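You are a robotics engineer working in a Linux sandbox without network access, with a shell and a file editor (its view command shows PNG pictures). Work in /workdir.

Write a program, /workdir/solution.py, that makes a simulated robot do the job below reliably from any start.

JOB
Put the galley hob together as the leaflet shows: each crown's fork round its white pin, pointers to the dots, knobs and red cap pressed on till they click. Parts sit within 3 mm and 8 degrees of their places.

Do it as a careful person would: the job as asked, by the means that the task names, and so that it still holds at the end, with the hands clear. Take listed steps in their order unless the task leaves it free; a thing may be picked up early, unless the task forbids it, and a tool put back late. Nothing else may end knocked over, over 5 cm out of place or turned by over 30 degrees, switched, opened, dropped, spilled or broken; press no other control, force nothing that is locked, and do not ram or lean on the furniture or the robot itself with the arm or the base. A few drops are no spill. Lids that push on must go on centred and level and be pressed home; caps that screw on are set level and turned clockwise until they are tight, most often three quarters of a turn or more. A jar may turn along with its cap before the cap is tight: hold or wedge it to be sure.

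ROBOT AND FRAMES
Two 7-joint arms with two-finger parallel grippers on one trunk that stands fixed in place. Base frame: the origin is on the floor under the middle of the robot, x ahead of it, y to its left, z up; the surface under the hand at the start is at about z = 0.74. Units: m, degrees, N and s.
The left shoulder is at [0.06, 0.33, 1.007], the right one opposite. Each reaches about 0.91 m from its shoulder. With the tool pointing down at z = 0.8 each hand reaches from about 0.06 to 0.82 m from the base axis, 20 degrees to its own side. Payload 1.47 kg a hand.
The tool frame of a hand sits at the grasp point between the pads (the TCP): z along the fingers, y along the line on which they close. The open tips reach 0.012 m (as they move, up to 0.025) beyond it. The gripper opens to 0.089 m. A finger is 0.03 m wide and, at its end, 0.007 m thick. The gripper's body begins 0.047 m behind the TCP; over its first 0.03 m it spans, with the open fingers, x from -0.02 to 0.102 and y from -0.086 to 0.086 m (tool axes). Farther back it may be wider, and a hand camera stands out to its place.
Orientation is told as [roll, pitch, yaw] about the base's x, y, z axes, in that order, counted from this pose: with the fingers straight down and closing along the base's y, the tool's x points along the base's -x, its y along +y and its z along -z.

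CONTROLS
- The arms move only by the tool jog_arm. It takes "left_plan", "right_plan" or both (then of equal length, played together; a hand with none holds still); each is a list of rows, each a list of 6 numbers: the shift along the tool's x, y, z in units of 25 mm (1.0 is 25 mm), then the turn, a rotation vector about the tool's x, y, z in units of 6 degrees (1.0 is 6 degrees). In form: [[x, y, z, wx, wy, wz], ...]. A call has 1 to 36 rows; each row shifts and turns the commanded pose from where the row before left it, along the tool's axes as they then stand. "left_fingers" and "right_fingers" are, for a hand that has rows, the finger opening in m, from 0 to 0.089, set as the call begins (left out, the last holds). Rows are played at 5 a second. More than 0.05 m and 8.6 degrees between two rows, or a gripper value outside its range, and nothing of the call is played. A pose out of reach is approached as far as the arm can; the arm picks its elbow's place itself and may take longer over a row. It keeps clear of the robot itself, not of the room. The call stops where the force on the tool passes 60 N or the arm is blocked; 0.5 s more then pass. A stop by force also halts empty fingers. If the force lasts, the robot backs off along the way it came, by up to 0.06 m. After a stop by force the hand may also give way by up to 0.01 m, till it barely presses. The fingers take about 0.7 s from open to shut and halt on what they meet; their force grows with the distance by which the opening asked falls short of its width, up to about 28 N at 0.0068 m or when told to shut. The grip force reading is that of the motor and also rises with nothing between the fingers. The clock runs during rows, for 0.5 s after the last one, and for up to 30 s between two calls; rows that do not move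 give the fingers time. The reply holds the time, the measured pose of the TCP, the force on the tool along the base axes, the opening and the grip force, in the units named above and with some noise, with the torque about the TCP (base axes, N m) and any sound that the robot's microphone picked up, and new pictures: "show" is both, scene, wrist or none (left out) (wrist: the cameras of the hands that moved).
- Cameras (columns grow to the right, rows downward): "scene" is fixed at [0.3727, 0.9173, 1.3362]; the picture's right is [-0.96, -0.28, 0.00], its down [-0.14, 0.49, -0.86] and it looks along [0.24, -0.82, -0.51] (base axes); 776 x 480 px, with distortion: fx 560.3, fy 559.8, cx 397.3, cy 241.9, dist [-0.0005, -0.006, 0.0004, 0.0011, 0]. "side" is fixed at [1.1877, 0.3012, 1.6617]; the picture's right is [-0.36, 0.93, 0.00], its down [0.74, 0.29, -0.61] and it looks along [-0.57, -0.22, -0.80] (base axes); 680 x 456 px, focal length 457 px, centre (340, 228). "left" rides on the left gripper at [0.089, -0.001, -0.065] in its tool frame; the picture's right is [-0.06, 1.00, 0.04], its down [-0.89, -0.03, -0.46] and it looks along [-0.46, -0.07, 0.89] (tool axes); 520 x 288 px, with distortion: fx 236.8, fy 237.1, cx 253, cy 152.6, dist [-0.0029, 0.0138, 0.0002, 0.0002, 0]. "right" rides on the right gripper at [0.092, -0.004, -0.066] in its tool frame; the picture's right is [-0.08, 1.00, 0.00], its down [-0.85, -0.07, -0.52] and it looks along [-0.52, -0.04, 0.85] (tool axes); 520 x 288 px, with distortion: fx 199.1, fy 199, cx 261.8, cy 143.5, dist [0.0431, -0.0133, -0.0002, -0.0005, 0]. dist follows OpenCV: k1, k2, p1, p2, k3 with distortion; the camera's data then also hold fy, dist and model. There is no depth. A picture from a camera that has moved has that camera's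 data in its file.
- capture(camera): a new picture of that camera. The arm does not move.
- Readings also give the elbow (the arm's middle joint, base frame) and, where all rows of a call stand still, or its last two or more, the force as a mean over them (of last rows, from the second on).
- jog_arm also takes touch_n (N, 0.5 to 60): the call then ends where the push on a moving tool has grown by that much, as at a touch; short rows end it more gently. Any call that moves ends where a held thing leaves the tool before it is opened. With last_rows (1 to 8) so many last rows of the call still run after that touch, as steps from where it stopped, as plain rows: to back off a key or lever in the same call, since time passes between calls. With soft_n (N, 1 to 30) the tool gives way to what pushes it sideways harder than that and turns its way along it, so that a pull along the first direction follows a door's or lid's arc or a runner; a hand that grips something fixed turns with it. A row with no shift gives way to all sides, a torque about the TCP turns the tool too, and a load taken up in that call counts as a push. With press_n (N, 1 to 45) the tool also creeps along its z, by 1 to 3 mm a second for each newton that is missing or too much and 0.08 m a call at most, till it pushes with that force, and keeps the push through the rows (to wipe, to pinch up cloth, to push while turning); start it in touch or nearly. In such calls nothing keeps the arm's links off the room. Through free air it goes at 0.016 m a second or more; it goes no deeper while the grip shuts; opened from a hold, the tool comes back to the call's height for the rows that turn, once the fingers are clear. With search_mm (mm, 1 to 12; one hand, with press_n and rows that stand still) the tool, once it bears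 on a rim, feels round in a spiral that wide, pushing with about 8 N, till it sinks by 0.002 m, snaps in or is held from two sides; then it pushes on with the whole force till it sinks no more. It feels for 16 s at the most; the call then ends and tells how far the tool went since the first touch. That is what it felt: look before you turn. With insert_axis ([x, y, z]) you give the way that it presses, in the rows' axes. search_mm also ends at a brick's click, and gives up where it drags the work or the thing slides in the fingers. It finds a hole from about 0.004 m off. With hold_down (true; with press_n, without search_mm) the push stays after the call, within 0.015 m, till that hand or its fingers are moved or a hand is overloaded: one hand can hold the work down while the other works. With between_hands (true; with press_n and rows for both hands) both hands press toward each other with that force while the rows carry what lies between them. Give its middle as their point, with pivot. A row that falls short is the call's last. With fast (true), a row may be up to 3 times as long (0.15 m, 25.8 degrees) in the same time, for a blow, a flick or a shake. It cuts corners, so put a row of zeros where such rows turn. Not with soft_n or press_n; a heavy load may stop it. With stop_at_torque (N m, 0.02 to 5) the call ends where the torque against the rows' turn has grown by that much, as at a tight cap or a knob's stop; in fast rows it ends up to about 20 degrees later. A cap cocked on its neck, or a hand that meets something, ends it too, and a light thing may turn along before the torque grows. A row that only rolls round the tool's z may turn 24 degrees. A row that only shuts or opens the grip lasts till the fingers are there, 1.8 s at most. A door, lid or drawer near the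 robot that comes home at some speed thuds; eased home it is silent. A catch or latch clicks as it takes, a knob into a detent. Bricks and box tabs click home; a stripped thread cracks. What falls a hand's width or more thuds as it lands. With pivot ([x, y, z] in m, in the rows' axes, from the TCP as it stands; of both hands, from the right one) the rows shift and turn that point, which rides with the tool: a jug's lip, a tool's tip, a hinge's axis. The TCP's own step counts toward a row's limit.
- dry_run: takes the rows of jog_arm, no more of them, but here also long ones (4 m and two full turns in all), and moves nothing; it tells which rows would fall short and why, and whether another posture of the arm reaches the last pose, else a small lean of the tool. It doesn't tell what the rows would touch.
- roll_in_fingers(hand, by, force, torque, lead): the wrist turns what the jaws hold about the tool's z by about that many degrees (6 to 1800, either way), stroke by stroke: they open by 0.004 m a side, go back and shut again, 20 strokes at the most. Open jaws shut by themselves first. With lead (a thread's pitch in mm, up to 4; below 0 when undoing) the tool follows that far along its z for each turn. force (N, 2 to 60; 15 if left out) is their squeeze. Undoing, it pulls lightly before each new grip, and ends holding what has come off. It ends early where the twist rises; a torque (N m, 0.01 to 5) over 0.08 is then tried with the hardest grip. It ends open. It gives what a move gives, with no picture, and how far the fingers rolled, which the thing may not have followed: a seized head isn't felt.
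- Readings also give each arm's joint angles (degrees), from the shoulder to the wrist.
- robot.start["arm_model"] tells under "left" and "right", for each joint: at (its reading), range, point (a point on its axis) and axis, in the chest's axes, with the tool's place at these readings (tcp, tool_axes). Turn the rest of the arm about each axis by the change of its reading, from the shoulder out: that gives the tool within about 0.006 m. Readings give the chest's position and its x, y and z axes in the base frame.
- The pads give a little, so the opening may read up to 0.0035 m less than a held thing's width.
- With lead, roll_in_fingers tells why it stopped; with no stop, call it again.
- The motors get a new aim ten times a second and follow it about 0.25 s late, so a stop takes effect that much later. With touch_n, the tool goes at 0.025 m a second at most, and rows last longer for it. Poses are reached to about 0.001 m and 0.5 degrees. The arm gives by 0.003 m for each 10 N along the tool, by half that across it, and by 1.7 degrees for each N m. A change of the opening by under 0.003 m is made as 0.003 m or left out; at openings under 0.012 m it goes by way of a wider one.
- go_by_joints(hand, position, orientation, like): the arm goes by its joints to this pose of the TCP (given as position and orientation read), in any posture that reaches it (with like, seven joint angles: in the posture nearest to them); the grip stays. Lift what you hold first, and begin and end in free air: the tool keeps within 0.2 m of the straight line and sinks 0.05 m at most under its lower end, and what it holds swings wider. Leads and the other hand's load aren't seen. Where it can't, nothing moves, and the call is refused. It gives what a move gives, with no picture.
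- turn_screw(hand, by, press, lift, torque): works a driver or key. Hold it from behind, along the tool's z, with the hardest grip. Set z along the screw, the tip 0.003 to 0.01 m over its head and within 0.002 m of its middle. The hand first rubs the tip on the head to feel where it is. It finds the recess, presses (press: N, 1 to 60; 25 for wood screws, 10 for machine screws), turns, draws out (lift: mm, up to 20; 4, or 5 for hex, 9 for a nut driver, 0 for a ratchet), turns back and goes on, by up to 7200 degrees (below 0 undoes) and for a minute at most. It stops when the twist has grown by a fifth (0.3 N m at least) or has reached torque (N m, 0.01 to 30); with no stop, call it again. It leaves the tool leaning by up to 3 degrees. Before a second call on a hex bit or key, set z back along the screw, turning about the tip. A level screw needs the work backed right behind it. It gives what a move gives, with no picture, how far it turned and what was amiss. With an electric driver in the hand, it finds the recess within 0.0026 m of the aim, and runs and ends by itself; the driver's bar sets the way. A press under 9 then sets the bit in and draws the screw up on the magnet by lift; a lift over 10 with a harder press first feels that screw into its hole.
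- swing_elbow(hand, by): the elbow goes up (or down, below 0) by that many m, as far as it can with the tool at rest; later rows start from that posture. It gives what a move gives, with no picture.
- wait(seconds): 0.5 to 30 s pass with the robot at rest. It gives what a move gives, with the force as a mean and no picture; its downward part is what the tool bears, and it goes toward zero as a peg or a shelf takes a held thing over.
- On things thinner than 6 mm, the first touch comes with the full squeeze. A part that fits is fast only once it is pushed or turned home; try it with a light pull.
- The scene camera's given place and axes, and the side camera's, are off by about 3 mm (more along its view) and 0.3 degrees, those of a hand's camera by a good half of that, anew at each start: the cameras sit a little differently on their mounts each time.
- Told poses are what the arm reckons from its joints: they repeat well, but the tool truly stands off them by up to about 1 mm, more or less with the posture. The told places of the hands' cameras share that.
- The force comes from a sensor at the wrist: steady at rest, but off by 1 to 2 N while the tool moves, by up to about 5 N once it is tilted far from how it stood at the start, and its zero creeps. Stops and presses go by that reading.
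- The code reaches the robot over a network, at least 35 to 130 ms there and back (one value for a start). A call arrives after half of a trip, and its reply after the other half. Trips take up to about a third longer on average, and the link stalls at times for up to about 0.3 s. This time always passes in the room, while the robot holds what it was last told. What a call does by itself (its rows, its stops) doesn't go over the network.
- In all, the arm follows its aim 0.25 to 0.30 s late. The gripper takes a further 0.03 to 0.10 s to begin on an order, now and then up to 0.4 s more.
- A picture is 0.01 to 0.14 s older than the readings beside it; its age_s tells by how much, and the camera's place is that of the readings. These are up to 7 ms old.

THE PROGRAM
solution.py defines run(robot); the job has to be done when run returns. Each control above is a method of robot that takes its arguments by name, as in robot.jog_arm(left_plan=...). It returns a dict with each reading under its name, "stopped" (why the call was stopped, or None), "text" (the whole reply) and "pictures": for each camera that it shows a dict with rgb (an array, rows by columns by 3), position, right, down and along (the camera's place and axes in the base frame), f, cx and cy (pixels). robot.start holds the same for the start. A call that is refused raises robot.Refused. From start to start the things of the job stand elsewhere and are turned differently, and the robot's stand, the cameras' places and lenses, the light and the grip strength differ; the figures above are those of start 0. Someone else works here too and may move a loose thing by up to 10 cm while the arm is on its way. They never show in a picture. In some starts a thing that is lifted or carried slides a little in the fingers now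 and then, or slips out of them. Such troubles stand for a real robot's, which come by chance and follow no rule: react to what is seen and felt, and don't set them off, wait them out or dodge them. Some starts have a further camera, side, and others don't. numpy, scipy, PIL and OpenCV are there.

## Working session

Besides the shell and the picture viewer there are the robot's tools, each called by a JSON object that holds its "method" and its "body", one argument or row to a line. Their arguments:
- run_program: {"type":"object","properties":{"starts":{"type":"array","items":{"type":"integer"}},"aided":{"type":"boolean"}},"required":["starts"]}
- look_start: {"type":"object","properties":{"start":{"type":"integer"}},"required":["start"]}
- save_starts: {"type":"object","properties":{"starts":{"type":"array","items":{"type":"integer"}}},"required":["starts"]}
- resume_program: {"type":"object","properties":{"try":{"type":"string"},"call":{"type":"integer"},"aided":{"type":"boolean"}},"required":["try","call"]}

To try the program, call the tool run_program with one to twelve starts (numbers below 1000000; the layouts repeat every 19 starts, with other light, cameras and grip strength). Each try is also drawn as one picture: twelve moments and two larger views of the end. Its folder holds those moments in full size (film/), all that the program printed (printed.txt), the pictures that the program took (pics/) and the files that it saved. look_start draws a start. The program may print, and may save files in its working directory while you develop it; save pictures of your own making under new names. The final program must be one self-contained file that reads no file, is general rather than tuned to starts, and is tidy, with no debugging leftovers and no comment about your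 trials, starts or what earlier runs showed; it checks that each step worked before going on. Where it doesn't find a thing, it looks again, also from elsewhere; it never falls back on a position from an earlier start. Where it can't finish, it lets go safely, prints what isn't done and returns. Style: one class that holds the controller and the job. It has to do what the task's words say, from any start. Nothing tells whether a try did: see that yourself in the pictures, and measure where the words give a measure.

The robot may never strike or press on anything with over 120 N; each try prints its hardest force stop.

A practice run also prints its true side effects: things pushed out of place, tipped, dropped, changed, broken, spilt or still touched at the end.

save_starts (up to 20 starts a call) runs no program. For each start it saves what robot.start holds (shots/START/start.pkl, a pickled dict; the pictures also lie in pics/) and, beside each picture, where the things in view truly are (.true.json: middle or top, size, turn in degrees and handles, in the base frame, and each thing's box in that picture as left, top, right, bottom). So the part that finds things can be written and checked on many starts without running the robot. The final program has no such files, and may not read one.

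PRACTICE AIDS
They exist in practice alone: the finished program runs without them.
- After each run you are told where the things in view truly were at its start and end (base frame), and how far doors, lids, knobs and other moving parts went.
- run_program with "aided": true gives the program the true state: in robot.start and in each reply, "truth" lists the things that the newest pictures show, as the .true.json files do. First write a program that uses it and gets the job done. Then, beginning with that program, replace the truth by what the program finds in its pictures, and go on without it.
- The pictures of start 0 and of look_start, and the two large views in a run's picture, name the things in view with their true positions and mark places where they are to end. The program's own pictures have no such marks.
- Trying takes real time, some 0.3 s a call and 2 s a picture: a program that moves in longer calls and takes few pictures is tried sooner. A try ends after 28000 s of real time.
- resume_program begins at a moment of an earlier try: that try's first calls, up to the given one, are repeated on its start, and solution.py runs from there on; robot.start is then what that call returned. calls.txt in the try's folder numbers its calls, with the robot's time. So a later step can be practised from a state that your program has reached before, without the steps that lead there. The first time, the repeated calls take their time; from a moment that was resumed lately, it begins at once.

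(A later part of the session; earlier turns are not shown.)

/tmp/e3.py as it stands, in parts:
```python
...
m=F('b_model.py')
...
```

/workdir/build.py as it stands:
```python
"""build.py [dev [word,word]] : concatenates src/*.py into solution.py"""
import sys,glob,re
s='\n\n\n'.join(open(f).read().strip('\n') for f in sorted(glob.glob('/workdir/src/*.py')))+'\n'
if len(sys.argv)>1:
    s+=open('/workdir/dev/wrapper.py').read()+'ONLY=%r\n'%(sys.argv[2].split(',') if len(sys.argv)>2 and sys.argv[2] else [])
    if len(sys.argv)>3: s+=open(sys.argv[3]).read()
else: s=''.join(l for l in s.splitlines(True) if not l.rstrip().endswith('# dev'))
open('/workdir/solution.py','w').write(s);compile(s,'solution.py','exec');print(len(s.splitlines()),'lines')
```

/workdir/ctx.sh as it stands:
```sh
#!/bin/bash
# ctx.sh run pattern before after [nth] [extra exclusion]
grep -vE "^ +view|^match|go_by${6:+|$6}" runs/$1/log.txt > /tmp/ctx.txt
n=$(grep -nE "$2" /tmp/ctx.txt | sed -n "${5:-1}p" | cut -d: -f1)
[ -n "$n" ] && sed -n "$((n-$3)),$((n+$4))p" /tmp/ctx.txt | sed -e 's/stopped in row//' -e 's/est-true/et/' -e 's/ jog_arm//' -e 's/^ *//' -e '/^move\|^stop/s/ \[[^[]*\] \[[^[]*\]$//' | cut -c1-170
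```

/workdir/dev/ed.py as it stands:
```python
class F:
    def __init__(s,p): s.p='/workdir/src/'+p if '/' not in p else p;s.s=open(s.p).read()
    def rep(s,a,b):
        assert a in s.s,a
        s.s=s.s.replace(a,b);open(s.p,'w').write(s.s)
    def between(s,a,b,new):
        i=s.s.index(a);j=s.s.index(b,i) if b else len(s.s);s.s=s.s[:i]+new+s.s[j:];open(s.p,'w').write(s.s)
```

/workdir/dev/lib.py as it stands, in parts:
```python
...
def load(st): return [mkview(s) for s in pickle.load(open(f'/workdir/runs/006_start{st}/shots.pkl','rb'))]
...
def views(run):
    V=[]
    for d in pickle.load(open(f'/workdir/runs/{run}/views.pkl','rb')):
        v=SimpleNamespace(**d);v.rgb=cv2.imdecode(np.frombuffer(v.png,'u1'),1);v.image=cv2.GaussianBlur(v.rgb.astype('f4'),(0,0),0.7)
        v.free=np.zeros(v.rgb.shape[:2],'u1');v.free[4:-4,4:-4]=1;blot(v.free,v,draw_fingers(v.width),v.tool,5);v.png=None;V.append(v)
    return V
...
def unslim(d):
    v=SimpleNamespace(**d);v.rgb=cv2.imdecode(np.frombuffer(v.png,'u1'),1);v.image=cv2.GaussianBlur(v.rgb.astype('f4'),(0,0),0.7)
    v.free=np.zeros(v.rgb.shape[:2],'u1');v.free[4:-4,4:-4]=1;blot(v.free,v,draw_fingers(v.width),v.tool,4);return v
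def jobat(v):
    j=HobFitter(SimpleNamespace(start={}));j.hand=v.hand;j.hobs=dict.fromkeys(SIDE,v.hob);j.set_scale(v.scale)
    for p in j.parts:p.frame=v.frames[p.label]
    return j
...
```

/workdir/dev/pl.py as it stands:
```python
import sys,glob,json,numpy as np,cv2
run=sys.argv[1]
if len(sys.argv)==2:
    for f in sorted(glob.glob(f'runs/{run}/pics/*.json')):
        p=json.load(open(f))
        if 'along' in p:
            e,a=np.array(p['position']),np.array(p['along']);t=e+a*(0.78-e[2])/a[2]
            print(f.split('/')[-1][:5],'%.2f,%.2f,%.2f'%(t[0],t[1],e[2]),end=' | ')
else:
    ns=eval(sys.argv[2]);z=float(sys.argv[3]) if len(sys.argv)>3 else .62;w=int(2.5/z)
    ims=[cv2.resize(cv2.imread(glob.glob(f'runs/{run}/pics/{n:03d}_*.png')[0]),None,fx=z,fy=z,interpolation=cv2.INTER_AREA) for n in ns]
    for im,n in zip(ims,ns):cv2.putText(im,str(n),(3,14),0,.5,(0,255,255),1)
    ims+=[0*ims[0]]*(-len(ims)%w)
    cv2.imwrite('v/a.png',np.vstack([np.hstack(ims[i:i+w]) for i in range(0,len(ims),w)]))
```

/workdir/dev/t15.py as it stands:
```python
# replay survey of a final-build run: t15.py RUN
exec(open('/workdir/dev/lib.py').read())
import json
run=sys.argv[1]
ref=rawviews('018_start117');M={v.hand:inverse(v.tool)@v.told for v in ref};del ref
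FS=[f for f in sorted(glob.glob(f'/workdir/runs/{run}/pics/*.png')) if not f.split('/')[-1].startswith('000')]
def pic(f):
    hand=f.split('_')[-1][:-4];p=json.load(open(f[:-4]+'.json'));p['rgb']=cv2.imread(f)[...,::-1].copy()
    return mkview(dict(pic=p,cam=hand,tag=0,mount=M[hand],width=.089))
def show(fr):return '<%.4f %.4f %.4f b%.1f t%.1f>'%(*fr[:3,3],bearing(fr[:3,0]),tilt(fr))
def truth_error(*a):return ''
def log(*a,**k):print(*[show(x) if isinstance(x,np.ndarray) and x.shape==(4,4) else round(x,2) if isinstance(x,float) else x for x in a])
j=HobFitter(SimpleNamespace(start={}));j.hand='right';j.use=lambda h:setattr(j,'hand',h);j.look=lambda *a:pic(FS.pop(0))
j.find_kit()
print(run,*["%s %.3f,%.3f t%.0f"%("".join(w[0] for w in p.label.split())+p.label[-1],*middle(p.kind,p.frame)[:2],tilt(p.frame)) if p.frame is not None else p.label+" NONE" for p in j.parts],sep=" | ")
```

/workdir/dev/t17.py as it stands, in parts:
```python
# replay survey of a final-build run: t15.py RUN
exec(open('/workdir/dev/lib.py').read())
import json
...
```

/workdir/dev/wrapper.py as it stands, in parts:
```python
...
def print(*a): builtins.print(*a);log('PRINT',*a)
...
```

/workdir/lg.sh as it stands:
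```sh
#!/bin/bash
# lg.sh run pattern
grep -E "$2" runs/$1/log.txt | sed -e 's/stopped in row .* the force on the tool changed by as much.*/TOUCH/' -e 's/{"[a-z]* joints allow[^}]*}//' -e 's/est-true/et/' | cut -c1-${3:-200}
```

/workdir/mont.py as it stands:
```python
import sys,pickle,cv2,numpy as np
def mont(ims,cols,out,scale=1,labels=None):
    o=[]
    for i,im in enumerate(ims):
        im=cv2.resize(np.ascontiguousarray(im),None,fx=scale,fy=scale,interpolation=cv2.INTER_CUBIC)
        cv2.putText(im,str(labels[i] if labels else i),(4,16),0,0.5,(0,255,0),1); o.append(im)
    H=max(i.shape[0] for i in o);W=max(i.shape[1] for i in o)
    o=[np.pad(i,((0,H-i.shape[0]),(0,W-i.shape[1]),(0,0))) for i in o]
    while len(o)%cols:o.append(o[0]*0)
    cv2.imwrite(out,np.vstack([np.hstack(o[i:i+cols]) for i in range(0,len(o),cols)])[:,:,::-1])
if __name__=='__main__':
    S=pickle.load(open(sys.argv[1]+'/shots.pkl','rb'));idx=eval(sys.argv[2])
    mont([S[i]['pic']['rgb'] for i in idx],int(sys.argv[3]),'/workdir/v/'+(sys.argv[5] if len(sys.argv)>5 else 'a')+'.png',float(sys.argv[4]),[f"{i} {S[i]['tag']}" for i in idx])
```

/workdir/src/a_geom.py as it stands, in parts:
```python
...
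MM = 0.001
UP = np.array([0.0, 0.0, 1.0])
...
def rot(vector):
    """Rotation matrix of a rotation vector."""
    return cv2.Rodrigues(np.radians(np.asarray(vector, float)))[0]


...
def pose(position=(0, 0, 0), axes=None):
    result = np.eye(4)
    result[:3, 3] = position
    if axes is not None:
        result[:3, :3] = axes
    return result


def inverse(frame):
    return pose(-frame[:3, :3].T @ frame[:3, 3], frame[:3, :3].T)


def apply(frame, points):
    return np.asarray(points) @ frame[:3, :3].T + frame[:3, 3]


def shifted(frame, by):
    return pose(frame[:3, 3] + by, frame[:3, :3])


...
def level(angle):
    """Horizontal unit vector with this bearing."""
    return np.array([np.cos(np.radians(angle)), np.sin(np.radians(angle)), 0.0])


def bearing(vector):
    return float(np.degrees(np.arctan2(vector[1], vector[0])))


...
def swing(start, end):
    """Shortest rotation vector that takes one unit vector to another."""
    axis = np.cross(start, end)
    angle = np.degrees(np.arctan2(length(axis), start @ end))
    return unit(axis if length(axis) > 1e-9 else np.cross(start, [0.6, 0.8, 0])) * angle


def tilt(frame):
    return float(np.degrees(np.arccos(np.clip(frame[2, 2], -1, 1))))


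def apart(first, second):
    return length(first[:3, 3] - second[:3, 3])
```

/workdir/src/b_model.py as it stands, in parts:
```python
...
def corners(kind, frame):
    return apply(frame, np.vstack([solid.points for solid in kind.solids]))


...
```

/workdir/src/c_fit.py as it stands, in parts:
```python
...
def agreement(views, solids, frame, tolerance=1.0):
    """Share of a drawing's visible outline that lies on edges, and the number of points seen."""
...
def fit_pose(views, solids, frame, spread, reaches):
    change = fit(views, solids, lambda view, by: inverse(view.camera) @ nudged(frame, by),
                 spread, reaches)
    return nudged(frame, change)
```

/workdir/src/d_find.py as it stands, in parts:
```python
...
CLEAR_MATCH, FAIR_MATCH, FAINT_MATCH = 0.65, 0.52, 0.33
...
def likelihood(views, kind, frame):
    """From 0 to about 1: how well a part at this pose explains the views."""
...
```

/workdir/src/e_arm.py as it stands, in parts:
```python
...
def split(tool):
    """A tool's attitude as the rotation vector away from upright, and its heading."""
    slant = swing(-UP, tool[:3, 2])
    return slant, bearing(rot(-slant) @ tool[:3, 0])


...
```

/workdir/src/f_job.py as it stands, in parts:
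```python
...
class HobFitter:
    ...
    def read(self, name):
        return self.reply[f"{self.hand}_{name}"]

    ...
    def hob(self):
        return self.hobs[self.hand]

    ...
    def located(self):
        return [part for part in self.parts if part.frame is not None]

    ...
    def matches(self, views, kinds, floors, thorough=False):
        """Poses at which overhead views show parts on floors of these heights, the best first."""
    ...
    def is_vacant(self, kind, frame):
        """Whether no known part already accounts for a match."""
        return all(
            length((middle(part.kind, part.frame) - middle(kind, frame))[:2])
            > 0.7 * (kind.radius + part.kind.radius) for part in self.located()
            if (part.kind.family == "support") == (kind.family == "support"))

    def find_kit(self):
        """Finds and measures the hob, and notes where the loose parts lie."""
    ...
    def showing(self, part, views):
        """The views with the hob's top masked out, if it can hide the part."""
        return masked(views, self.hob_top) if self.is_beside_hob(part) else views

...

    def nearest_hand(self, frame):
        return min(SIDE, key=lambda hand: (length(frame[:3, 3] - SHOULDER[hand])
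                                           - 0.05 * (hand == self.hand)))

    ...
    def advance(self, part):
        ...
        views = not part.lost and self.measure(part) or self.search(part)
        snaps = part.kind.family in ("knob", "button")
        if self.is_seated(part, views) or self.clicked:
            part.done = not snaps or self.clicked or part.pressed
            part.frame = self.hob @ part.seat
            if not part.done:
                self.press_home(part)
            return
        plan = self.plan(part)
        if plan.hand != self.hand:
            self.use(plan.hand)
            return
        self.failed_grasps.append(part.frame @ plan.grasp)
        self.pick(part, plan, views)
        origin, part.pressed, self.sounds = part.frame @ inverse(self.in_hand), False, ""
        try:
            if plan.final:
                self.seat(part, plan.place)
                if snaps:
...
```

```bash
cd /workdir && for s in 140 133; do awk 'NR>=80 && NR<=175 {printf "%s:%.1f%s ",$1,$2-p,($4=="jog_arm"?"":"J")} {p=$2}' runs/020_start$s/calls.txt; echo; echo; done; ./ctx.sh 021_start140 "plan large cap" 0 12 2; ./ctx.sh 021_start133 "plan small cap" 0 8 2
```

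```text
80:2.5 81:6.3 82:1.4 83:2.9 84:3.2 85:1.0 86:1.2 87:2.2 88:3.3 89:4.0 90:4.0 91:4.8 92:2.7 93:1.9 94:5.6 95:2.7 96:1.5 97:2.1 98:3.6 99:3.6 100:13.2 101:2.6 102:4.9 103:3.3 104:2.5 105:1.4 106:1.6J 107:2.2 108:3.6 109:3.7 110:13.0 111:2.6 112:4.9 113:3.7 114:1.8 115:1.4 116:2.6 117:3.7 118:3.6 119:13.5 120:2.7 121:4.8 122:3.2 123:2.7 124:1.4 125:2.1 126:3.6 127:3.7 128:13.3 129:2.7 130:4.8 131:3.5 132:2.7 133:1.6 134:2.2 135:8.1 136:7.8 137:1.1 138:1.5 139:3.6 140:1.1 141:1.3 142:2.9 143:2.8 144:2.5 145:7.6 146:3.3 147:2.5 148:1.1 149:5.0 150:3.7 151:1.8 152:2.7 153:1.7 154:2.3 155:7.9 156:4.0 157:5.1 158:1.0 159:1.2 160:5.3 161:5.5 162:1.6J 163:3.6 164:3.6 165:4.7 166:2.9 167:1.7 168:2.5 169:5.0 170:1.4 171:3.4 172:1.0 173:1.2 174:2.5 175:4.0 

80:2.9 81:2.5 82:7.1 83:2.2J 84:3.6 85:3.0 86:4.5 87:4.9 88:3.0 89:1.8 90:2.4 91:6.4 92:5.6 93:1.0 94:1.3 95:5.0 96:4.7 97:3.7 98:1.8J 99:3.7 100:4.0 101:2.9 102:1.8 103:2.5 104:5.1 105:1.6 106:3.4 107:1.0 108:1.3 109:3.1 110:3.3 111:2.9 112:4.5 113:2.5 114:2.5 115:1.8 116:3.3 117:3.9 118:1.8 119:2.8 120:7.0 121:2.2 122:1.5 123:4.5 124:2.9 125:4.9 126:14.6 127:2.4 128:2.6 129:1.7 130:3.3 131:3.9 132:1.8 133:2.5 134:2.6 135:2.2 136:2.3 137:4.9 138:4.9 139:2.9 140:15.7 141:2.5 142:2.5 143:1.8 144:3.3 145:3.9 146:1.8 147:2.4 148:2.8 149:2.5 150:2.4 151:1.8 152:3.5 153:4.9 154:2.9 155:16.2 156:2.6 157:2.5 158:1.7 159:3.3 160:3.9 161:1.8 162:2.5 163:2.6 164:2.5 165:3.0 166:1.5 167:3.7 168:4.9 169:2.9 170:16.1 171:2.5 172:2.5 173:2.1 174:3.3 175:2.2 

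plan large cap right <0.0049 0.0000 0.0308 b0.0 t164.0> True <0.0337 0.1013 0.0186 b30.0 t0.0> 2.08
move 0.607 -0.435 0.855 h-84 l0 err [-0.10 0.07 -0.18]
move 0.614 -0.413 0.807 h65 l16 err [-0.14 0.24 0.52]
last look [-0.20 -0.19 0.04] 0.81 143
joint et [-0.15 -0.04 -0.27] tilt 0/0
move 0.614 -0.413 0.767 h65 l16 err [0.00 0.17 0.23]
gripped -0.63 [-0.80 0.50 -0.10]
move 0.614 -0.413 0.787 h65 l16 err [-0.55 -0.47 0.60]
move 0.713 0.061 0.850 h31 l16 err [-0.81 -0.29 0.11]
in hand 0.69 0.70 [0.34 -0.19 0.07 -0.01 -0.20 0.04]
held et [0.10 -0.29 0.37] tilt 0/0
hob [-0.06 0.19 0.13] 0.01 1.03 0.98 hob-true [-0.32 0.02] -0.1
move 0.713 0.061 0.838 h31 l16 err [-0.69 -0.22 0.02]
plan small cap left <0.0007 -0.0007 0.0338 b135.0 t156.0> True <0.0317 -0.0951 0.0175 b45.0 t0.0> 4.20
move 0.763 0.438 0.904 h70 l10 err [-0.42 0.25 -1.11]
move 0.777 0.456 0.820 h-134 l24 err [-0.45 -0.42 -0.11]
last look [-0.46 0.55 -0.04] 0.90 124
joint et [-0.23 0.25 0.39] tilt 0/0
move 0.776 0.456 0.780 h-134 l24 err [-0.48 0.17 0.13]
gripped -0.34 [0.00 0.50 1.00]
move 0.776 0.456 0.800 h-134 l24 err [-0.30 -0.10 -0.30]
move 0.718 -0.068 0.858 h175 l24 err [0.16 0.11 -0.03]
```

```bash
cd /workdir && cat > dev/probe.py <<'E'
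def run(robot):
    s=robot.start
    builtins.print({k:v for k,v in s.items() if k.startswith(('left','right')) and 'elbow' not in k and 'grip_f' not in k}, s.get('stopped'), s.get('heard'))
    r=robot.wait(seconds=1);builtins.print(r['left_contact_force'],r['right_contact_force'])
    for c in ('left','right','scene'):robot.capture(camera=c)
E
python3 build.py dev '' dev/probe.py
```

```text
1608 lines
```

{"method": "resume_program", "body": {
  "try": "020_start140",
  "call": 96
}}

```text
start 140: the program ran to its end; ended at 336 s after 4 calls; force stops 0; side effects: none; picture: runs/022_start140/film.png
truly, at the start (base frame, m): large burner crown middle [0.605, -0.306, 0.748], turned -109.0 degrees; large burner cap middle [0.612, -0.418, 0.744], turned 1.0 degrees; pan support middle [0.751, -0.361, 0.761], turned -85.0 degrees; small burner crown middle [0.597, 0.218, 0.748], turned -69.0 degrees; small burner cap middle [0.585, 0.378, 0.744], turned 56.0 degrees; pan support middle [0.74, 0.291, 0.761], turned 96.0 degrees; control knob middle [0.585, -0.494, 0.746], turned 71.0 degrees; control knob middle [0.532, 0.268, 0.748], turned -129.0 degrees; igniter cap middle [0.506, -0.234, 0.744], turned 37.0 degrees; hob pan middle [0.677, -0.043, 0.771], turned -89.0 degrees; hob kit board middle [0.664, -0.043, 0.733], turned -89.0 degrees
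truly, at the end (base frame, m): large burner crown middle [0.704, 0.058, 0.792], turned -89.0 degrees; large burner cap middle [0.612, -0.418, 0.744], turned 1.0 degrees; pan support middle [0.74, -0.401, 0.761], turned -85.0 degrees; small burner crown middle [0.707, -0.144, 0.792], turned -89.0 degrees; small burner cap middle [0.585, 0.378, 0.744], turned 56.0 degrees; pan support middle [0.741, 0.291, 0.761], turned 96.0 degrees; control knob middle [0.585, -0.494, 0.746], turned 70.0 degrees; control knob middle [0.532, 0.268, 0.748], turned -129.0 degrees; igniter cap middle [0.506, -0.234, 0.744], turned 37.0 degrees; wood stain tin middle [0.754, -0.618, 0.789], turned 169.0 degrees; hob pan middle [0.677, -0.043, 0.771], turned -89.0 degrees; hob kit board middle [0.665, -0.043, 0.733], turned -89.0 degrees
{'left_position': [0.3783, 0.5487, 1.0313], 'left_orientation': [0.0, 0.2, -144.9], 'left_contact_force': [0.5, -0.3, -0.5], 'left_torque': [0.05, 0.07, 0.0], 'left_gripper_width': 0.0556, 'left_joint angles': [-3.4, -20.5, -26.7, 124.5, -9.5, 73.9, 9.2], 'right_position': [0.6153, -0.4144, 0.9305], 'right_orientation': [-0.1, 15.4, -122.0], 'right_contact_force': [-0.5, 0.4, -0.5], 'right_torque': [-0.05, -0.09, -0.05], 'right_gripper_width': 0.0756, 'right_joint angles': [-29.7, 16.5, 17.8, 105.3, 11.7, 54.5, -77.3], "right joints allow a turn about the tool's z of": [260.0, -100.0]} None None
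[0.4, -0.3, -0.6] [-0.4, 0.5, -0.2]
```

```bash
cd /workdir; python3 - <<'E'
exec(open('dev/ed.py').read())
f=F('f_job.py')
f.rep('''    def nearest_hand(self, frame):
''','''    def follow_neighbours(self, part, views):
        """Notes the new places of loose parts that have been moved in the views of a part."""
        for other in self.located():
            if other is part or other.done or apart(other.frame, part.frame) > 0.3:
                continue
            kind, former, shown = other.kind, other.frame, self.showing(other, views)
            seen = fit_pose(shown, kind.solids, former, [2] * 6, [3, 2, 1.5])
            if likelihood(shown, kind, seen) < FAIR_MATCH:
                other.frame = None
                found = [frame for _, frame in self.matches(views, [kind], [self.board_height])
                         if apart(frame, former) < 0.13 and self.is_vacant(kind, frame)]
                other.frame = found[0] if found else former
                log("  neighbour", other.label, likelihood(shown, kind, seen), len(found), apart(other.frame, former) / MM)  # dev

    def nearest_hand(self, frame):
''')
f.rep('''            return
        plan = self.plan(part)
''','''            return
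        self.follow_neighbours(part, views)
        plan = self.plan(part)
''')
E
sed -n '1,/^j=HobFitter/p' dev/t15.py > dev/t18.py && cat >> dev/t18.py <<'E'
L=log;log=lambda *a:None;j.find_kit();log=lambda *a:L(*a) if 'neigh' in a[0] or 'plan' in a[0] else 0
p=[p for p in j.parts if p.label==sys.argv[2]][0];s=j.parts[int(sys.argv[4])]
def P(f):
    v=pic(f);v.camera=v.told@j.lens[v.hand];return v
V=[P(glob.glob(f'/workdir/runs/{run}/pics/{n:03d}_*.png')[0]) for n in eval(sys.argv[3])];j.hand=V[0].hand
for q in j.parts[:j.parts.index(p)]:q.done,q.frame=True,j.hob@q.seat
old=s.frame;j.plan(p);t=time.time();j.follow_neighbours(p,V);print(time.time()-t,show(s.frame));j.plan(p)
for f in FS[:30]:
    v=P(f);a,b=(agreement([v],s.kind.solids,T,1.5) for T in (old,s.frame))
    if a[1]>100:print(f.split('/')[-1][:5],'%.1f/%.1f'%(a[0],b[0]),end=' ')
print()
E
export OMP_NUM_THREADS=1 OPENBLAS_NUM_THREADS=1; python3 dev/t18.py 020_start133 "small cap" "145,147,148,150,151,152" 4 > /tmp/o1 & python3 dev/t18.py 020_start140 "large cap" "120,121,123" 5; wait; cat /tmp/o1; python3 dev/pl.py 020_start140 | tr '|' '\n' | sed -n '26,40p' | tr '\n' '|'
```

```text
  plan large cap right <0.0024 -0.0042 0.0308 b-60.0 t164.0> True <0.0337 0.1014 0.0186 b90.0 t0.0> 2.08
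  neighbour right pan support 0.02 1 41.87
1.171921968460083 <0.7379 -0.4006 0.7362 b4.4 t0.3>
  plan large cap right <-0.0000 -0.0049 0.0308 b-90.0 t164.0> True <0.0337 0.1014 0.0186 b120.0 t0.0> 2.6
044_r 0.1/0.9 046_r 0.0/1.0 047_r 0.1/0.9 049_r 0.0/0.9 061_l 0.1/0.9 083_l 0.0/0.8 104_r 0.1/0.9 110_r 0.1/0.9 118_r 0.1/0.9 119_r 0.2/0.9 120_r 0.0/0.9 121_r 0.0/0.9 123_r 0.0/0.9 
  plan small cap left <0.0007 -0.0007 0.0338 b135.0 t156.0> True <0.0316 -0.0951 0.0175 b45.0 t0.0> 5.31
  neighbour left pan support 0.03 1 89.96
1.229860544204712 <0.7180 0.3776 0.7464 b72.6 t0.6>
  plan small cap left <-0.0000 -0.0009 0.0338 b-90.0 t156.0> True <0.0316 -0.0951 0.0175 b60.0 t0.0> 8.35
079_l 0.7/0.2 086_l 0.9/0.0 087_l 0.9/0.0 089_l 0.9/0.0 090_l 0.7/0.1 091_l 0.8/0.1 092_l 0.8/0.0 094_l 0.7/0.0 
 042_r 0.71,-0.13,0.96 | 044_r 0.62,-0.33,0.91 | 046_r 0.61,-0.31,0.94 | 047_r 0.62,-0.29,0.91 | 049_r 0.63,-0.33,0.87 | 061_l 0.58,0.00,0.96 | 063_l 0.58,0.01,0.98 | 065_l 0.58,0.01,0.95 | 067_l 0.59,0.01,0.93 | 072_l 0.72,0.06,0.92 | 079_l 0.71,0.06,0.97 | 080_l 0.71,0.06,0.98 | 081_l 0.70,0.06,0.97 | 083_l 0.71,0.05,0.94 | 084_l 0.70,0.06,0.96 |
```

```bash
cd /workdir && cat > dev/t19.py <<'E'
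# planner with random co-worker moves
import sys;N=int(sys.argv[1]);sys.argv=sys.argv[:1]
exec(open('/workdir/dev/t9.py').read())
import copy
def make(i):
    r=np.random.default_rng(i);j=copy.deepcopy(J[r.choice(S)]);j.moved=[]
    for p in r.choice(j.parts,3,replace=False):
        for _ in range(50):
            T=shifted(p.frame,level(r.uniform(0,360))*r.uniform(.04,.1));x,y,_=apply(inverse(j.hob),T[:3,3])
            def hull(k,T):return cv2.convexHull((corners(k,T)[:,:2]*1000).astype('f4'))
            H=hull(p.kind,T@pose(axes=np.eye(3)*(1+.006/p.kind.radius)))
            O=[hull(q.kind,q.frame) for q in j.parts if q is not p]+[hull(SimpleNamespace(solids=j.hob_solids[:1]),j.hob)]
            if x>-.2+p.kind.radius and T[0,3]<.88 and all(cv2.intersectConvexConvex(H,o)[0]<=0 for o in O):p.frame=T;j.moved.append(p);break
    return j
def one(i):
    j=make(i);out=[]
    for p in j.parts:
        if any(apart(p.frame,q.frame)<.17 and not q.done for q in j.moved):
            o=[];at=apply(inverse(j.hob),p.frame[:3,3])[:2].round(2);ab=p.frame[:2,3].round(2);worst=0
            for n in range(4):
                try:b=j.plan(p)
                except RuntimeError:o.append('NONE');break
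                j.hand=b.hand;p.frame=j.hob@b.place;o.append('%s%.0f'%(b.hand[0],b.cost));worst=max(worst,b.cost)
                p.frame=pose([*p.frame[:2,3],j.hob[2,3]],rot(swing(p.frame[:3,2],UP))@p.frame[:3,:3])
                if b.final:break
            if len(o)>3 or 'NONE' in o or worst>25:out.append((i,p.label,any(p is q for q in j.moved),at.tolist(),ab.tolist(),o))
        p.frame=j.hob@p.seat;p.done=True
    return out
if N:
  for o in Pool(2).map(one,range(N),1):
    for x in o:print(*x)
E
time python3 dev/t19.py 150
```

```text
22 right pan support True [0.16, -0.32] [0.85, -0.01] ['NONE']
23 small cap True [0.1, 0.49] [0.84, 0.51] ['NONE']
69 left pan support True [0.15, 0.27] [0.87, 0.29] ['NONE']
real	3m55.642s
user	7m46.067s
sys	0m0.115s
```

```bash
cd /workdir && cat > dev/t20.py <<'E'
# false neighbour updates on recorded runs
import os;os.environ['OMP_NUM_THREADS']=os.environ['OPENBLAS_NUM_THREADS']='1'
exec(open('/workdir/dev/lib.py').read())
import re
from multiprocessing import Pool
def truth_error(*a):return ''
def one(run):
    D=pickle.load(open(f'runs/{run}/views.pkl','rb'));last=0;out=[];n=0;t=time.time()
    for l in open(f'runs/{run}/log.txt'):
        if m:=re.match(r' +view (\d+)',l):last=int(m[1])
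        if m:=re.match(r' +measured (.*) (left|right) <',l):
            V=[unslim(d) for d in D[last-2:last+1]];j=jobat(V[-1]);i=[p.label for p in j.parts].index(m[1]);p=j.parts[i]
            if apart(p.frame,j.hob@p.seat)<.02:continue
            for q in j.parts[:i]:q.done=True
            old=[q.frame for q in j.parts];j.follow_neighbours(p,V);n+=1
            out+=['%s>%s %.0fmm'%(p.label,q.label,apart(q.frame,o)/MM) for q,o in zip(j.parts,old) if o is not None and apart(q.frame,o)>.001]
    return run,n,'%.0fs'%(time.time()-t),out
for o in Pool(2).map(one,[f'015_start{s}' for s in range(100,110)],1):print(*o)
E
python3 dev/t20.py
```

```text
015_start100 13 3s []
015_start101 14 1s []
015_start102 14 2s []
015_start103 12 1s []
015_start104 13 2s []
015_start105 11 1s []
015_start106 11 2s []
015_start107 14 2s []
015_start108 11 5s ['large cap>right knob 32mm']
015_start109 16 2s ['large cap>red cap 5mm', 'right pan support>red cap 6mm']
```

```bash
cd /workdir && ./lg.sh 015_start108 "^match knob|measured right knob" 100 | head -9; cat > dev/t21.py <<'E'
import sys;sys.argv=['',0]
exec(open('/workdir/dev/t19.py').read())
LEANS=range(-24,49,8)
for i in (22,23,69):
    j=make(i)
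    for p in j.parts:
        if p.frame[0,3]>.83:
            try:b=j.plan(p);print(i,p.label,b.hand,b.final,'%.1f'%b.cost,180-tilt(b.grasp))
            except RuntimeError:print(i,p.label,'NONE',bearing(p.frame[:3,0]),[(q.label,q.frame[:2,3].round(2)) for q in j.parts if apart(q.frame,p.frame)<.16])
        p.frame=j.hob@p.seat
E
python3 dev/t21.py
```

```text
match knob <0.5566 0.3817 0.7521 b-42.2 t0.0> 0.87 
match knob <0.4911 -0.1734 0.7514 b51.0 t17.2> 0.77 
match knob <0.6108 0.5090 0.7531 b123.9 t0.0> 0.28 
match knob <0.4354 -0.2559 0.7488 b-108.8 t0.0> 0.23 
match knob <0.4603 0.2664 0.7537 b-67.2 t3.3> 0.22 
  measured right knob left <0.4799 -0.1744 0.7451 b-128.6 t0.0> 0.31 
match knob <0.4741 -0.1766 0.7459 b50.3 t0.0> 0.76 
match knob <0.6479 -0.0703 0.7905 b86.9 t0.0> 0.32 
match knob <0.4534 -0.0593 0.7669 b158.5 t82.0> 0.31 
22 right pan support right True 7.4 40.0
23 small cap NONE 145.0 [('small cap', array([0.84, 0.51])), ('left pan support', array([0.81, 0.41]))]
69 left pan support NONE 74.0 [('left pan support', array([0.87, 0.29]))]
```

```bash
cd /workdir && python3 build.py && awk 'length>100' solution.py | wc -l; grep -nE "dev|truth|log\(\"" solution.py
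```

```text
1551 lines
0
```

{"method": "run_program", "body": {
  "starts": [129,130,131,132,134,137,145,146,147,152]
}}

```text
start 129: the program ran to its end; ended at 738 s after 236 calls; force stops 0; side effects: none; picture: runs/023_start129/film.png
truly, at the start (base frame, m): large burner crown middle [0.626, -0.196, 0.757], turned -108.0 degrees; large burner cap middle [0.611, -0.373, 0.753], turned 89.0 degrees; pan support middle [0.772, -0.248, 0.769], turned -4.0 degrees; small burner crown middle [0.607, 0.328, 0.757], turned -68.0 degrees; small burner cap middle [0.682, 0.498, 0.753], turned 148.0 degrees; pan support middle [0.755, 0.382, 0.769], turned 95.0 degrees; control knob middle [0.514, -0.217, 0.756], turned 93.0 degrees; control knob middle [0.542, 0.378, 0.758], turned -128.0 degrees; igniter cap middle [0.513, -0.382, 0.748], turned -12.0 degrees; hob pan middle [0.692, 0.069, 0.779], turned -88.0 degrees; hob kit board middle [0.68, 0.068, 0.743], turned -88.0 degrees
truly, at the end (base frame, m): large burner crown middle [0.715, 0.165, 0.799], turned -88.0 degrees; large burner cap middle [0.721, 0.166, 0.812], turned -176.0 degrees; pan support middle [0.727, -0.025, 0.81], turned 2.0 degrees; small burner crown middle [0.722, -0.025, 0.799], turned -87.0 degrees; small burner cap middle [0.727, -0.025, 0.812], turned 22.0 degrees; pan support middle [0.72, 0.165, 0.81], turned 92.0 degrees; control knob middle [0.598, -0.03, 0.802], turned -87.0 degrees; control knob middle [0.591, 0.161, 0.802], turned -88.0 degrees; igniter cap middle [0.594, 0.065, 0.798], turned -161.0 degrees
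large crown: it has been moved
The hob is put together.

start 130: the program ran to its end; ended at 718 s after 239 calls; force stops 0; side effects: none; picture: runs/023_start130/film.png
truly, at the start (base frame, m): large burner crown middle [0.626, -0.235, 0.757], turned -107.0 degrees; large burner cap middle [0.636, -0.344, 0.754], turned 3.0 degrees; pan support middle [0.776, -0.309, 0.769], turned 86.0 degrees; small burner crown middle [0.602, 0.282, 0.757], turned -67.0 degrees; small burner cap middle [0.602, 0.392, 0.754], turned 3.0 degrees; pan support middle [0.753, 0.369, 0.769], turned 169.0 degrees; control knob middle [0.536, -0.243, 0.758], turned 39.0 degrees; control knob middle [0.613, 0.438, 0.758], turned -164.0 degrees; igniter cap middle [0.569, -0.378, 0.754], turned 45.0 degrees; wood stain tin middle [0.831, -0.527, 0.8], turned -126.0 degrees; hob pan middle [0.69, 0.027, 0.778], turned -87.0 degrees; hob kit board middle [0.678, 0.026, 0.744], turned -87.0 degrees
truly, at the end (base frame, m): large burner crown middle [0.712, 0.12, 0.798], turned -87.0 degrees; large burner cap middle [0.718, 0.121, 0.81], turned 125.0 degrees; pan support middle [0.726, -0.064, 0.809], turned 93.0 degrees; small burner crown middle [0.72, -0.064, 0.798], turned -87.0 degrees; small burner cap middle [0.725, -0.064, 0.81], turned 39.0 degrees; pan support middle [0.717, 0.12, 0.809], turned -177.0 degrees; control knob middle [0.601, -0.07, 0.8], turned -87.0 degrees; control knob middle [0.592, 0.115, 0.8], turned -87.0 degrees; igniter cap middle [0.596, 0.022, 0.797], turned -69.0 degrees
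The hob is put together.

start 131: the program ran to its end; ended at 897 s after 266 calls; force stops 0; side effects: none; picture: runs/023_start131/film.png
truly, at the start (base frame, m): large burner crown middle [0.513, 0.025, 0.761], turned -25.0 degrees; large burner cap middle [0.652, -0.275, 0.76], turned 3.0 degrees; pan support middle [0.789, -0.215, 0.778], turned 96.0 degrees; small burner crown middle [0.612, 0.321, 0.764], turned -67.0 degrees; small burner cap middle [0.611, 0.426, 0.76], turned 3.0 degrees; pan support middle [0.751, 0.404, 0.778], turned 4.0 degrees; control knob middle [0.534, -0.091, 0.765], turned -118.0 degrees; control knob middle [0.576, 0.472, 0.765], turned 88.0 degrees; igniter cap middle [0.687, -0.317, 0.761], turned -42.0 degrees; hob pan middle [0.703, 0.08, 0.788], turned -87.0 degrees; hob kit board middle [0.69, 0.079, 0.749], turned -87.0 degrees
truly, at the end (base frame, m): large burner crown middle [0.726, 0.187, 0.81], turned -87.0 degrees; large burner cap middle [0.732, 0.187, 0.824], turned -5.0 degrees; pan support middle [0.743, -0.022, 0.823], turned 93.0 degrees; small burner crown middle [0.737, -0.023, 0.81], turned -87.0 degrees; small burner cap middle [0.743, -0.022, 0.824], turned -179.0 degrees; pan support middle [0.731, 0.186, 0.823], turned 3.0 degrees; control knob middle [0.601, -0.031, 0.813], turned -86.0 degrees; control knob middle [0.589, 0.179, 0.813], turned -87.0 degrees; igniter cap middle [0.595, 0.074, 0.809], turned -102.0 degrees
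small cap: it slipped out of the fingers
right knob: it did not go into its seat
The hob is put together.

start 132: the program ran to its end; ended at 746 s after 231 calls; force stops 0; side effects: none; picture: runs/023_start132/film.png
truly, at the start (base frame, m): large burner crown middle [0.488, -0.377, 0.747], turned 95.0 degrees; large burner cap middle [0.6, -0.322, 0.744], turned 0.0 degrees; pan support middle [0.743, -0.292, 0.76], turned 99.0 degrees; small burner crown middle [0.596, 0.297, 0.748], turned -70.0 degrees; small burner cap middle [0.601, 0.406, 0.744], turned 0.0 degrees; pan support middle [0.752, 0.406, 0.757], turned -167.0 degrees; control knob middle [0.498, -0.261, 0.748], turned -26.0 degrees; control knob middle [0.533, 0.348, 0.748], turned -130.0 degrees; igniter cap middle [0.69, -0.405, 0.739], turned 163.0 degrees; hob pan middle [0.671, 0.042, 0.769], turned -90.0 degrees; hob kit board middle [0.659, 0.042, 0.734], turned -90.0 degrees
truly, at the end (base frame, m): large burner crown middle [0.698, 0.137, 0.789], turned -90.0 degrees; large burner cap middle [0.703, 0.137, 0.802], turned 16.0 degrees; pan support middle [0.703, -0.053, 0.8], turned 90.0 degrees; small burner crown middle [0.697, -0.053, 0.789], turned -90.0 degrees; small burner cap middle [0.703, -0.053, 0.802], turned 23.0 degrees; pan support middle [0.703, 0.136, 0.8], turned -180.0 degrees; control knob middle [0.574, -0.053, 0.792], turned -90.0 degrees; control knob middle [0.574, 0.137, 0.792], turned -90.0 degrees; igniter cap middle [0.574, 0.042, 0.788], turned 151.0 degrees
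The hob is put together.

start 134: the program ran to its end; ended at 927 s after 293 calls; force stops 0; side effects: hob small cap on the floor; picture: runs/023_start134/film.png
truly, at the start (base frame, m): large burner crown middle [0.658, -0.291, 0.749], turned 23.0 degrees; large burner cap middle [0.553, -0.323, 0.739], turned -19.0 degrees; pan support middle [0.767, -0.16, 0.762], turned 94.0 degrees; small burner crown middle [0.607, 0.384, 0.749], turned -67.0 degrees; small burner cap middle [0.554, 0.562, 0.742], turned 108.0 degrees; pan support middle [0.764, 0.502, 0.759], turned -24.0 degrees; control knob middle [0.501, 0.075, 0.744], turned -83.0 degrees; control knob middle [0.545, 0.431, 0.75], turned -127.0 degrees; igniter cap middle [0.522, -0.107, 0.74], turned 173.0 degrees
truly, at the end (base frame, m): large burner crown middle [0.715, 0.234, 0.793], turned -87.0 degrees; large burner cap middle [0.721, 0.234, 0.806], turned -31.0 degrees; pan support middle [0.767, -0.16, 0.762], turned 94.0 degrees; small burner crown middle [0.724, 0.037, 0.793], turned -90.0 degrees; small burner cap middle [0.529, 0.188, 0.014], turned 50.0 degrees; pan support middle [0.764, 0.502, 0.759], turned -24.0 degrees; control knob middle [0.501, 0.075, 0.744], turned -83.0 degrees; control knob middle [0.545, 0.431, 0.75], turned -127.0 degrees; igniter cap middle [0.522, -0.107, 0.74], turned 173.0 degrees
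large cap: it slipped out of the fingers
small cap: it slipped out of the fingers
small cap: it was not found
small cap: it was not found
small cap: it was not found
small cap: it was not found
Not fitted: small cap, left pan support, right pan support, left knob, right knob, red cap

start 137: the program ran to its end; ended at 833 s after 260 calls; force stops 0; side effects: none; picture: runs/023_start137/film.png
truly, at the start (base frame, m): large burner crown middle [0.492, -0.418, 0.756], turned 10.0 degrees; large burner cap middle [0.582, -0.382, 0.752], turned -5.0 degrees; pan support middle [0.736, -0.347, 0.767], turned -99.0 degrees; small burner crown middle [0.627, 0.244, 0.756], turned -75.0 degrees; small burner cap middle [0.672, 0.396, 0.752], turned -59.0 degrees; pan support middle [0.798, 0.358, 0.765], turned -64.0 degrees; control knob middle [0.517, -0.318, 0.756], turned -55.0 degrees; control knob middle [0.602, 0.379, 0.756], turned 134.0 degrees; igniter cap middle [0.596, -0.444, 0.753], turned -4.0 degrees; hob pan middle [0.683, -0.02, 0.776], turned -95.0 degrees; hob kit board middle [0.671, -0.019, 0.742], turned -95.0 degrees
truly, at the end (base frame, m): large burner crown middle [0.716, 0.068, 0.796], turned -94.0 degrees; large burner cap middle [0.722, 0.068, 0.808], turned -32.0 degrees; pan support middle [0.706, -0.113, 0.806], turned -95.0 degrees; small burner crown middle [0.701, -0.112, 0.796], turned -94.0 degrees; small burner cap middle [0.706, -0.113, 0.808], turned -51.0 degrees; pan support middle [0.721, 0.067, 0.806], turned -95.0 degrees; control knob middle [0.584, -0.103, 0.798], turned -94.0 degrees; control knob middle [0.598, 0.078, 0.798], turned -95.0 degrees; igniter cap middle [0.591, -0.013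, 0.794], turned -99.0 degrees; light bulb box middle [0.586, 0.579, 0.799], turned 158.0 degrees
large crown: it slipped out of the fingers
The hob is put together.

start 145: the program ran to its end; ended at 864 s after 271 calls; force stops 0; side effects: none; picture: runs/023_start145/film.png
truly, at the start (base frame, m): large burner crown middle [0.584, -0.281, 0.763], turned -116.0 degrees; large burner cap middle [0.602, -0.439, 0.759], turned -102.0 degrees; pan support middle [0.724, -0.343, 0.774], turned -18.0 degrees; small burner crown middle [0.64, 0.208, 0.763], turned -76.0 degrees; small burner cap middle [0.661, 0.391, 0.754], turned 115.0 degrees; pan support middle [0.792, 0.256, 0.774], turned 76.0 degrees; control knob middle [0.493, -0.459, 0.758], turned -153.0 degrees; control knob middle [0.584, 0.263, 0.763], turned -136.0 degrees; igniter cap middle [0.482, -0.243, 0.757], turned -127.0 degrees; hob pan middle [0.685, -0.045, 0.783], turned -96.0 degrees
truly, at the end (base frame, m): large burner crown middle [0.721, 0.042, 0.803], turned -97.0 degrees; large burner cap middle [0.726, 0.042, 0.815], turned -37.0 degrees; pan support middle [0.705, -0.139, 0.813], turned -6.0 degrees; small burner crown middle [0.7, -0.138, 0.803], turned -96.0 degrees; small burner cap middle [0.706, -0.139, 0.815], turned -167.0 degrees; pan support middle [0.725, 0.041, 0.813], turned 83.0 degrees; control knob middle [0.583, -0.125, 0.805], turned -97.0 degrees; control knob middle [0.603, 0.055, 0.805], turned -96.0 degrees; igniter cap middle [0.593, -0.035, 0.801], turned 92.0 degrees
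small cap: it slipped out of the fingers
small cap: it slipped out of the fingers
The hob is put together.

start 146: the program ran to its end; ended at 719 s after 223 calls; force stops 0; side effects: none; picture: runs/023_start146/film.png
truly, at the start (base frame, m): large burner crown middle [0.596, -0.158, 0.763], turned -113.0 degrees; large burner cap middle [0.51, -0.34, 0.754], turned -25.0 degrees; pan support middle [0.737, -0.218, 0.775], turned -172.0 degrees; small burner crown middle [0.497, 0.378, 0.757], turned -165.0 degrees; small burner cap middle [0.607, 0.508, 0.754], turned 61.0 degrees; pan support middle [0.765, 0.393, 0.775], turned 84.0 degrees; control knob middle [0.488, -0.173, 0.762], turned -39.0 degrees; control knob middle [0.557, 0.382, 0.763], turned -133.0 degrees; igniter cap middle [0.612, -0.364, 0.754], turned 35.0 degrees; hob pan middle [0.682, 0.083, 0.783], turned -93.0 degrees; hob kit board middle [0.67, 0.083, 0.749], turned -93.0 degrees
truly, at the end (base frame, m): large burner crown middle [0.711, 0.174, 0.803], turned -96.0 degrees; large burner cap middle [0.717, 0.174, 0.815], turned -55.0 degrees; pan support middle [0.707, -0.01, 0.814], turned 177.0 degrees; small burner crown middle [0.704, -0.01, 0.803], turned -93.0 degrees; small burner cap middle [0.709, -0.011, 0.815], turned -84.0 degrees; pan support middle [0.717, 0.174, 0.814], turned 87.0 degrees; control knob middle [0.583, -0.005, 0.806], turned -93.0 degrees; control knob middle [0.592, 0.179, 0.806], turned -93.0 degrees; igniter cap middle [0.587, 0.087, 0.802], turned -66.0 degrees; light bulb box middle [0.683, 0.619, 0.805], turned -16.0 degrees
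The hob is put together.

start 147: the program ran to its end; ended at 996 s after 295 calls; force stops 0; side effects: none; picture: runs/023_start147/film.png
truly, at the start (base frame, m): large burner crown middle [0.608, 0.032, 0.767], turned -103.0 degrees; large burner cap middle [0.677, -0.151, 0.757], turned -122.0 degrees; pan support middle [0.758, -0.004, 0.78], turned 100.0 degrees; small burner crown middle [0.445, 0.348, 0.762], turned -17.0 degrees; small burner cap middle [0.541, 0.629, 0.763], turned 7.0 degrees; pan support middle [0.692, 0.654, 0.777], turned -10.0 degrees; control knob middle [0.487, 0.141, 0.766], turned 162.0 degrees; control knob middle [0.495, 0.67, 0.767], turned -10.0 degrees; igniter cap middle [0.598, -0.156, 0.758], turned 174.0 degrees; hob pan middle [0.654, 0.287, 0.789], turned -83.0 degrees; hob kit board middle [0.642, 0.286, 0.752], turned -83.0 degrees
truly, at the end (base frame, m): large burner crown middle [0.67, 0.39, 0.811], turned -83.0 degrees; large burner cap middle [0.675, 0.391, 0.824], turned -36.0 degrees; pan support middle [0.699, 0.192, 0.823], turned 97.0 degrees; small burner crown middle [0.694, 0.19, 0.811], turned -83.0 degrees; small burner cap middle [0.7, 0.191, 0.824], turned 59.0 degrees; pan support middle [0.675, 0.39, 0.823], turned 7.0 degrees; control knob middle [0.564, 0.175, 0.813], turned -83.0 degrees; control knob middle [0.54, 0.374, 0.813], turned -83.0 degrees; igniter cap middle [0.552, 0.275, 0.809], turned -105.0 degrees; light bulb box middle [0.465, 0.851, 0.808], turned -54.0 degrees
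The hob is put together.

start 152: the program ran to its end; ended at 721 s after 227 calls; force stops 0; side effects: none; picture: runs/023_start152/film.png
truly, at the start (base frame, m): large burner crown middle [0.604, -0.428, 0.751], turned 36.0 degrees; large burner cap middle [0.59, -0.337, 0.753], turned -5.0 degrees; pan support middle [0.738, -0.289, 0.769], turned 172.0 degrees; small burner crown middle [0.644, 0.298, 0.757], turned -75.0 degrees; small burner cap middle [0.776, 0.455, 0.753], turned 145.0 degrees; pan support middle [0.791, 0.326, 0.769], turned 74.0 degrees; control knob middle [0.465, -0.304, 0.752], turned -154.0 degrees; control knob middle [0.581, 0.45, 0.757], turned -163.0 degrees; igniter cap middle [0.516, -0.114, 0.754], turned 1.0 degrees; hob pan middle [0.694, 0.029, 0.778], turned -95.0 degrees; hob kit board middle [0.682, 0.03, 0.743], turned -95.0 degrees
truly, at the end (base frame, m): large burner crown middle [0.73, 0.121, 0.799], turned -99.0 degrees; large burner cap middle [0.735, 0.121, 0.811], turned 29.0 degrees; pan support middle [0.718, -0.069, 0.81], turned 175.0 degrees; small burner crown middle [0.712, -0.068, 0.799], turned -96.0 degrees; small burner cap middle [0.718, -0.069, 0.811], turned 93.0 degrees; pan support middle [0.735, 0.122, 0.81], turned 85.0 degrees; control knob middle [0.588, -0.057, 0.801], turned -95.0 degrees; control knob middle [0.606, 0.133, 0.801], turned -95.0 degrees; igniter cap middle [0.597, 0.038, 0.797], turned 75.0 degrees; light bulb box middle [0.645, 0.614, 0.799], turned 54.0 degrees
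The hob is put together.
```

```bash
cd /workdir && cp solution.py dev/solution_023.py; cp -r src dev/src_023; python3 dev/pl.py 023_start134 | tr '|' '\n' | sed -n '62,84p' | tr '\n' '|'; echo;  awk 'NR>=125 && NR<=160 {printf "%s:%.1f%s ",$1,$2-p,($4=="jog_arm"?"":"J")} {p=$2}' runs/023_start134/calls.txt; echo; python3 dev/pl.py 023_start131 | tr '|' '\n' | tail -36 | head -24 | tr '\n' '|';echo;  awk 'NR>=185 && NR<=240 {printf "%s:%.1f%s ",$1,$2-p,($4=="jog_arm"?"":"J")} {p=$2}' runs/023_start131/calls.txt
```

```text
 142_l 0.61,0.01,0.96 | 143_l 0.63,-0.02,0.92 | 149_l 0.74,0.22,0.91 | 154_l 0.72,0.25,0.98 | 155_l 0.72,0.23,1.00 | 156_l 0.72,0.22,0.98 | 157_l 0.55,0.58,0.92 | 159_l 0.55,0.56,0.93 | 162_l 0.56,0.53,0.90 | 163_l 0.55,0.54,0.90 | 164_l 0.56,0.54,0.90 | 166_l 0.55,0.58,0.92 | 169_l 0.55,0.53,0.87 | 175_l 0.57,0.55,1.03 | 176_l 0.55,0.56,1.07 | 178_l 0.55,0.58,1.03 | 179_l 0.60,0.35,0.92 | 180_l 0.60,0.34,0.94 | 181_l 0.60,0.32,0.92 | 185_l 0.78,0.55,0.98 | 187_l 0.78,0.55,0.98 | 188_l 0.78,0.55,0.98 | 190_l 0.66,0.35,0.95 |
125:2.6 126:1.1 127:1.8J 128:5.8 129:2.6 130:2.0 131:0.9 132:6.4 133:2.7 134:6.8 135:2.6 136:1.6 137:2.4 138:2.1 139:1.1 140:2.4 141:3.6 142:3.6 143:10.4 144:4.4 145:3.1 146:1.3 147:1.6J 148:2.8 149:0.8 150:3.2 151:2.5 152:1.9J 153:2.6 154:4.5 155:3.0 156:1.3 157:3.6 158:2.4 159:2.4 160:2.4 
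 221_l 0.58,0.46,0.88 | 227_l 0.55,0.19,0.92 | 235_l 0.57,0.16,0.97 | 236_l 0.58,0.18,1.00 | 237_l 0.59,0.20,0.97 | 238_l 0.53,-0.10,0.92 | 239_l 0.54,-0.09,0.96 | 241_l 0.54,-0.09,0.92 | 242_l 0.54,-0.09,0.91 | 246_l 0.59,-0.02,0.94 | 247_l 0.59,-0.02,0.94 | 257_l 0.59,-0.02,0.94 | 258_l 0.58,-0.02,0.95 | 265_l 0.56,-0.07,1.01 | 266_l 0.54,-0.10,1.07 | 267_l 0.52,-0.12,1.01 | 270_r 0.54,-0.10,0.94 | 271_r 0.53,-0.09,0.96 | 272_r 0.53,-0.09,0.94 | 273_r 0.51,-0.08,0.88 | 277_r 0.60,-0.03,0.91 | 284_r 0.60,-0.05,0.99 | 287_r 0.60,-0.03,1.01 | 288_r 0.59,-0.02,0.99 |
185:3.7 186:2.2 187:2.3 188:1.1 189:1.4 190:0.9 191:3.1 192:3.7 193:3.7 194:3.7 195:3.7 196:3.7 197:4.2 198:2.9 199:1.3 200:2.3 201:4.7 202:1.4 203:1.6 204:2.7 205:1.7 206:2.3 207:2.3 208:6.5 209:2.3 210:1.3 211:1.2 212:1.4 213:4.3 214:3.7 215:1.5 216:1.1 217:1.4 218:1.3 219:3.7 220:4.1 221:3.8 222:35.2 223:4.2 224:3.1 225:4.5 226:3.9 227:2.9 228:1.2 229:2.4 230:4.9 231:1.6 232:3.7 233:2.3 234:2.3 235:1.1 236:1.3 237:3.7 238:2.0J 239:4.0 240:3.3 
```

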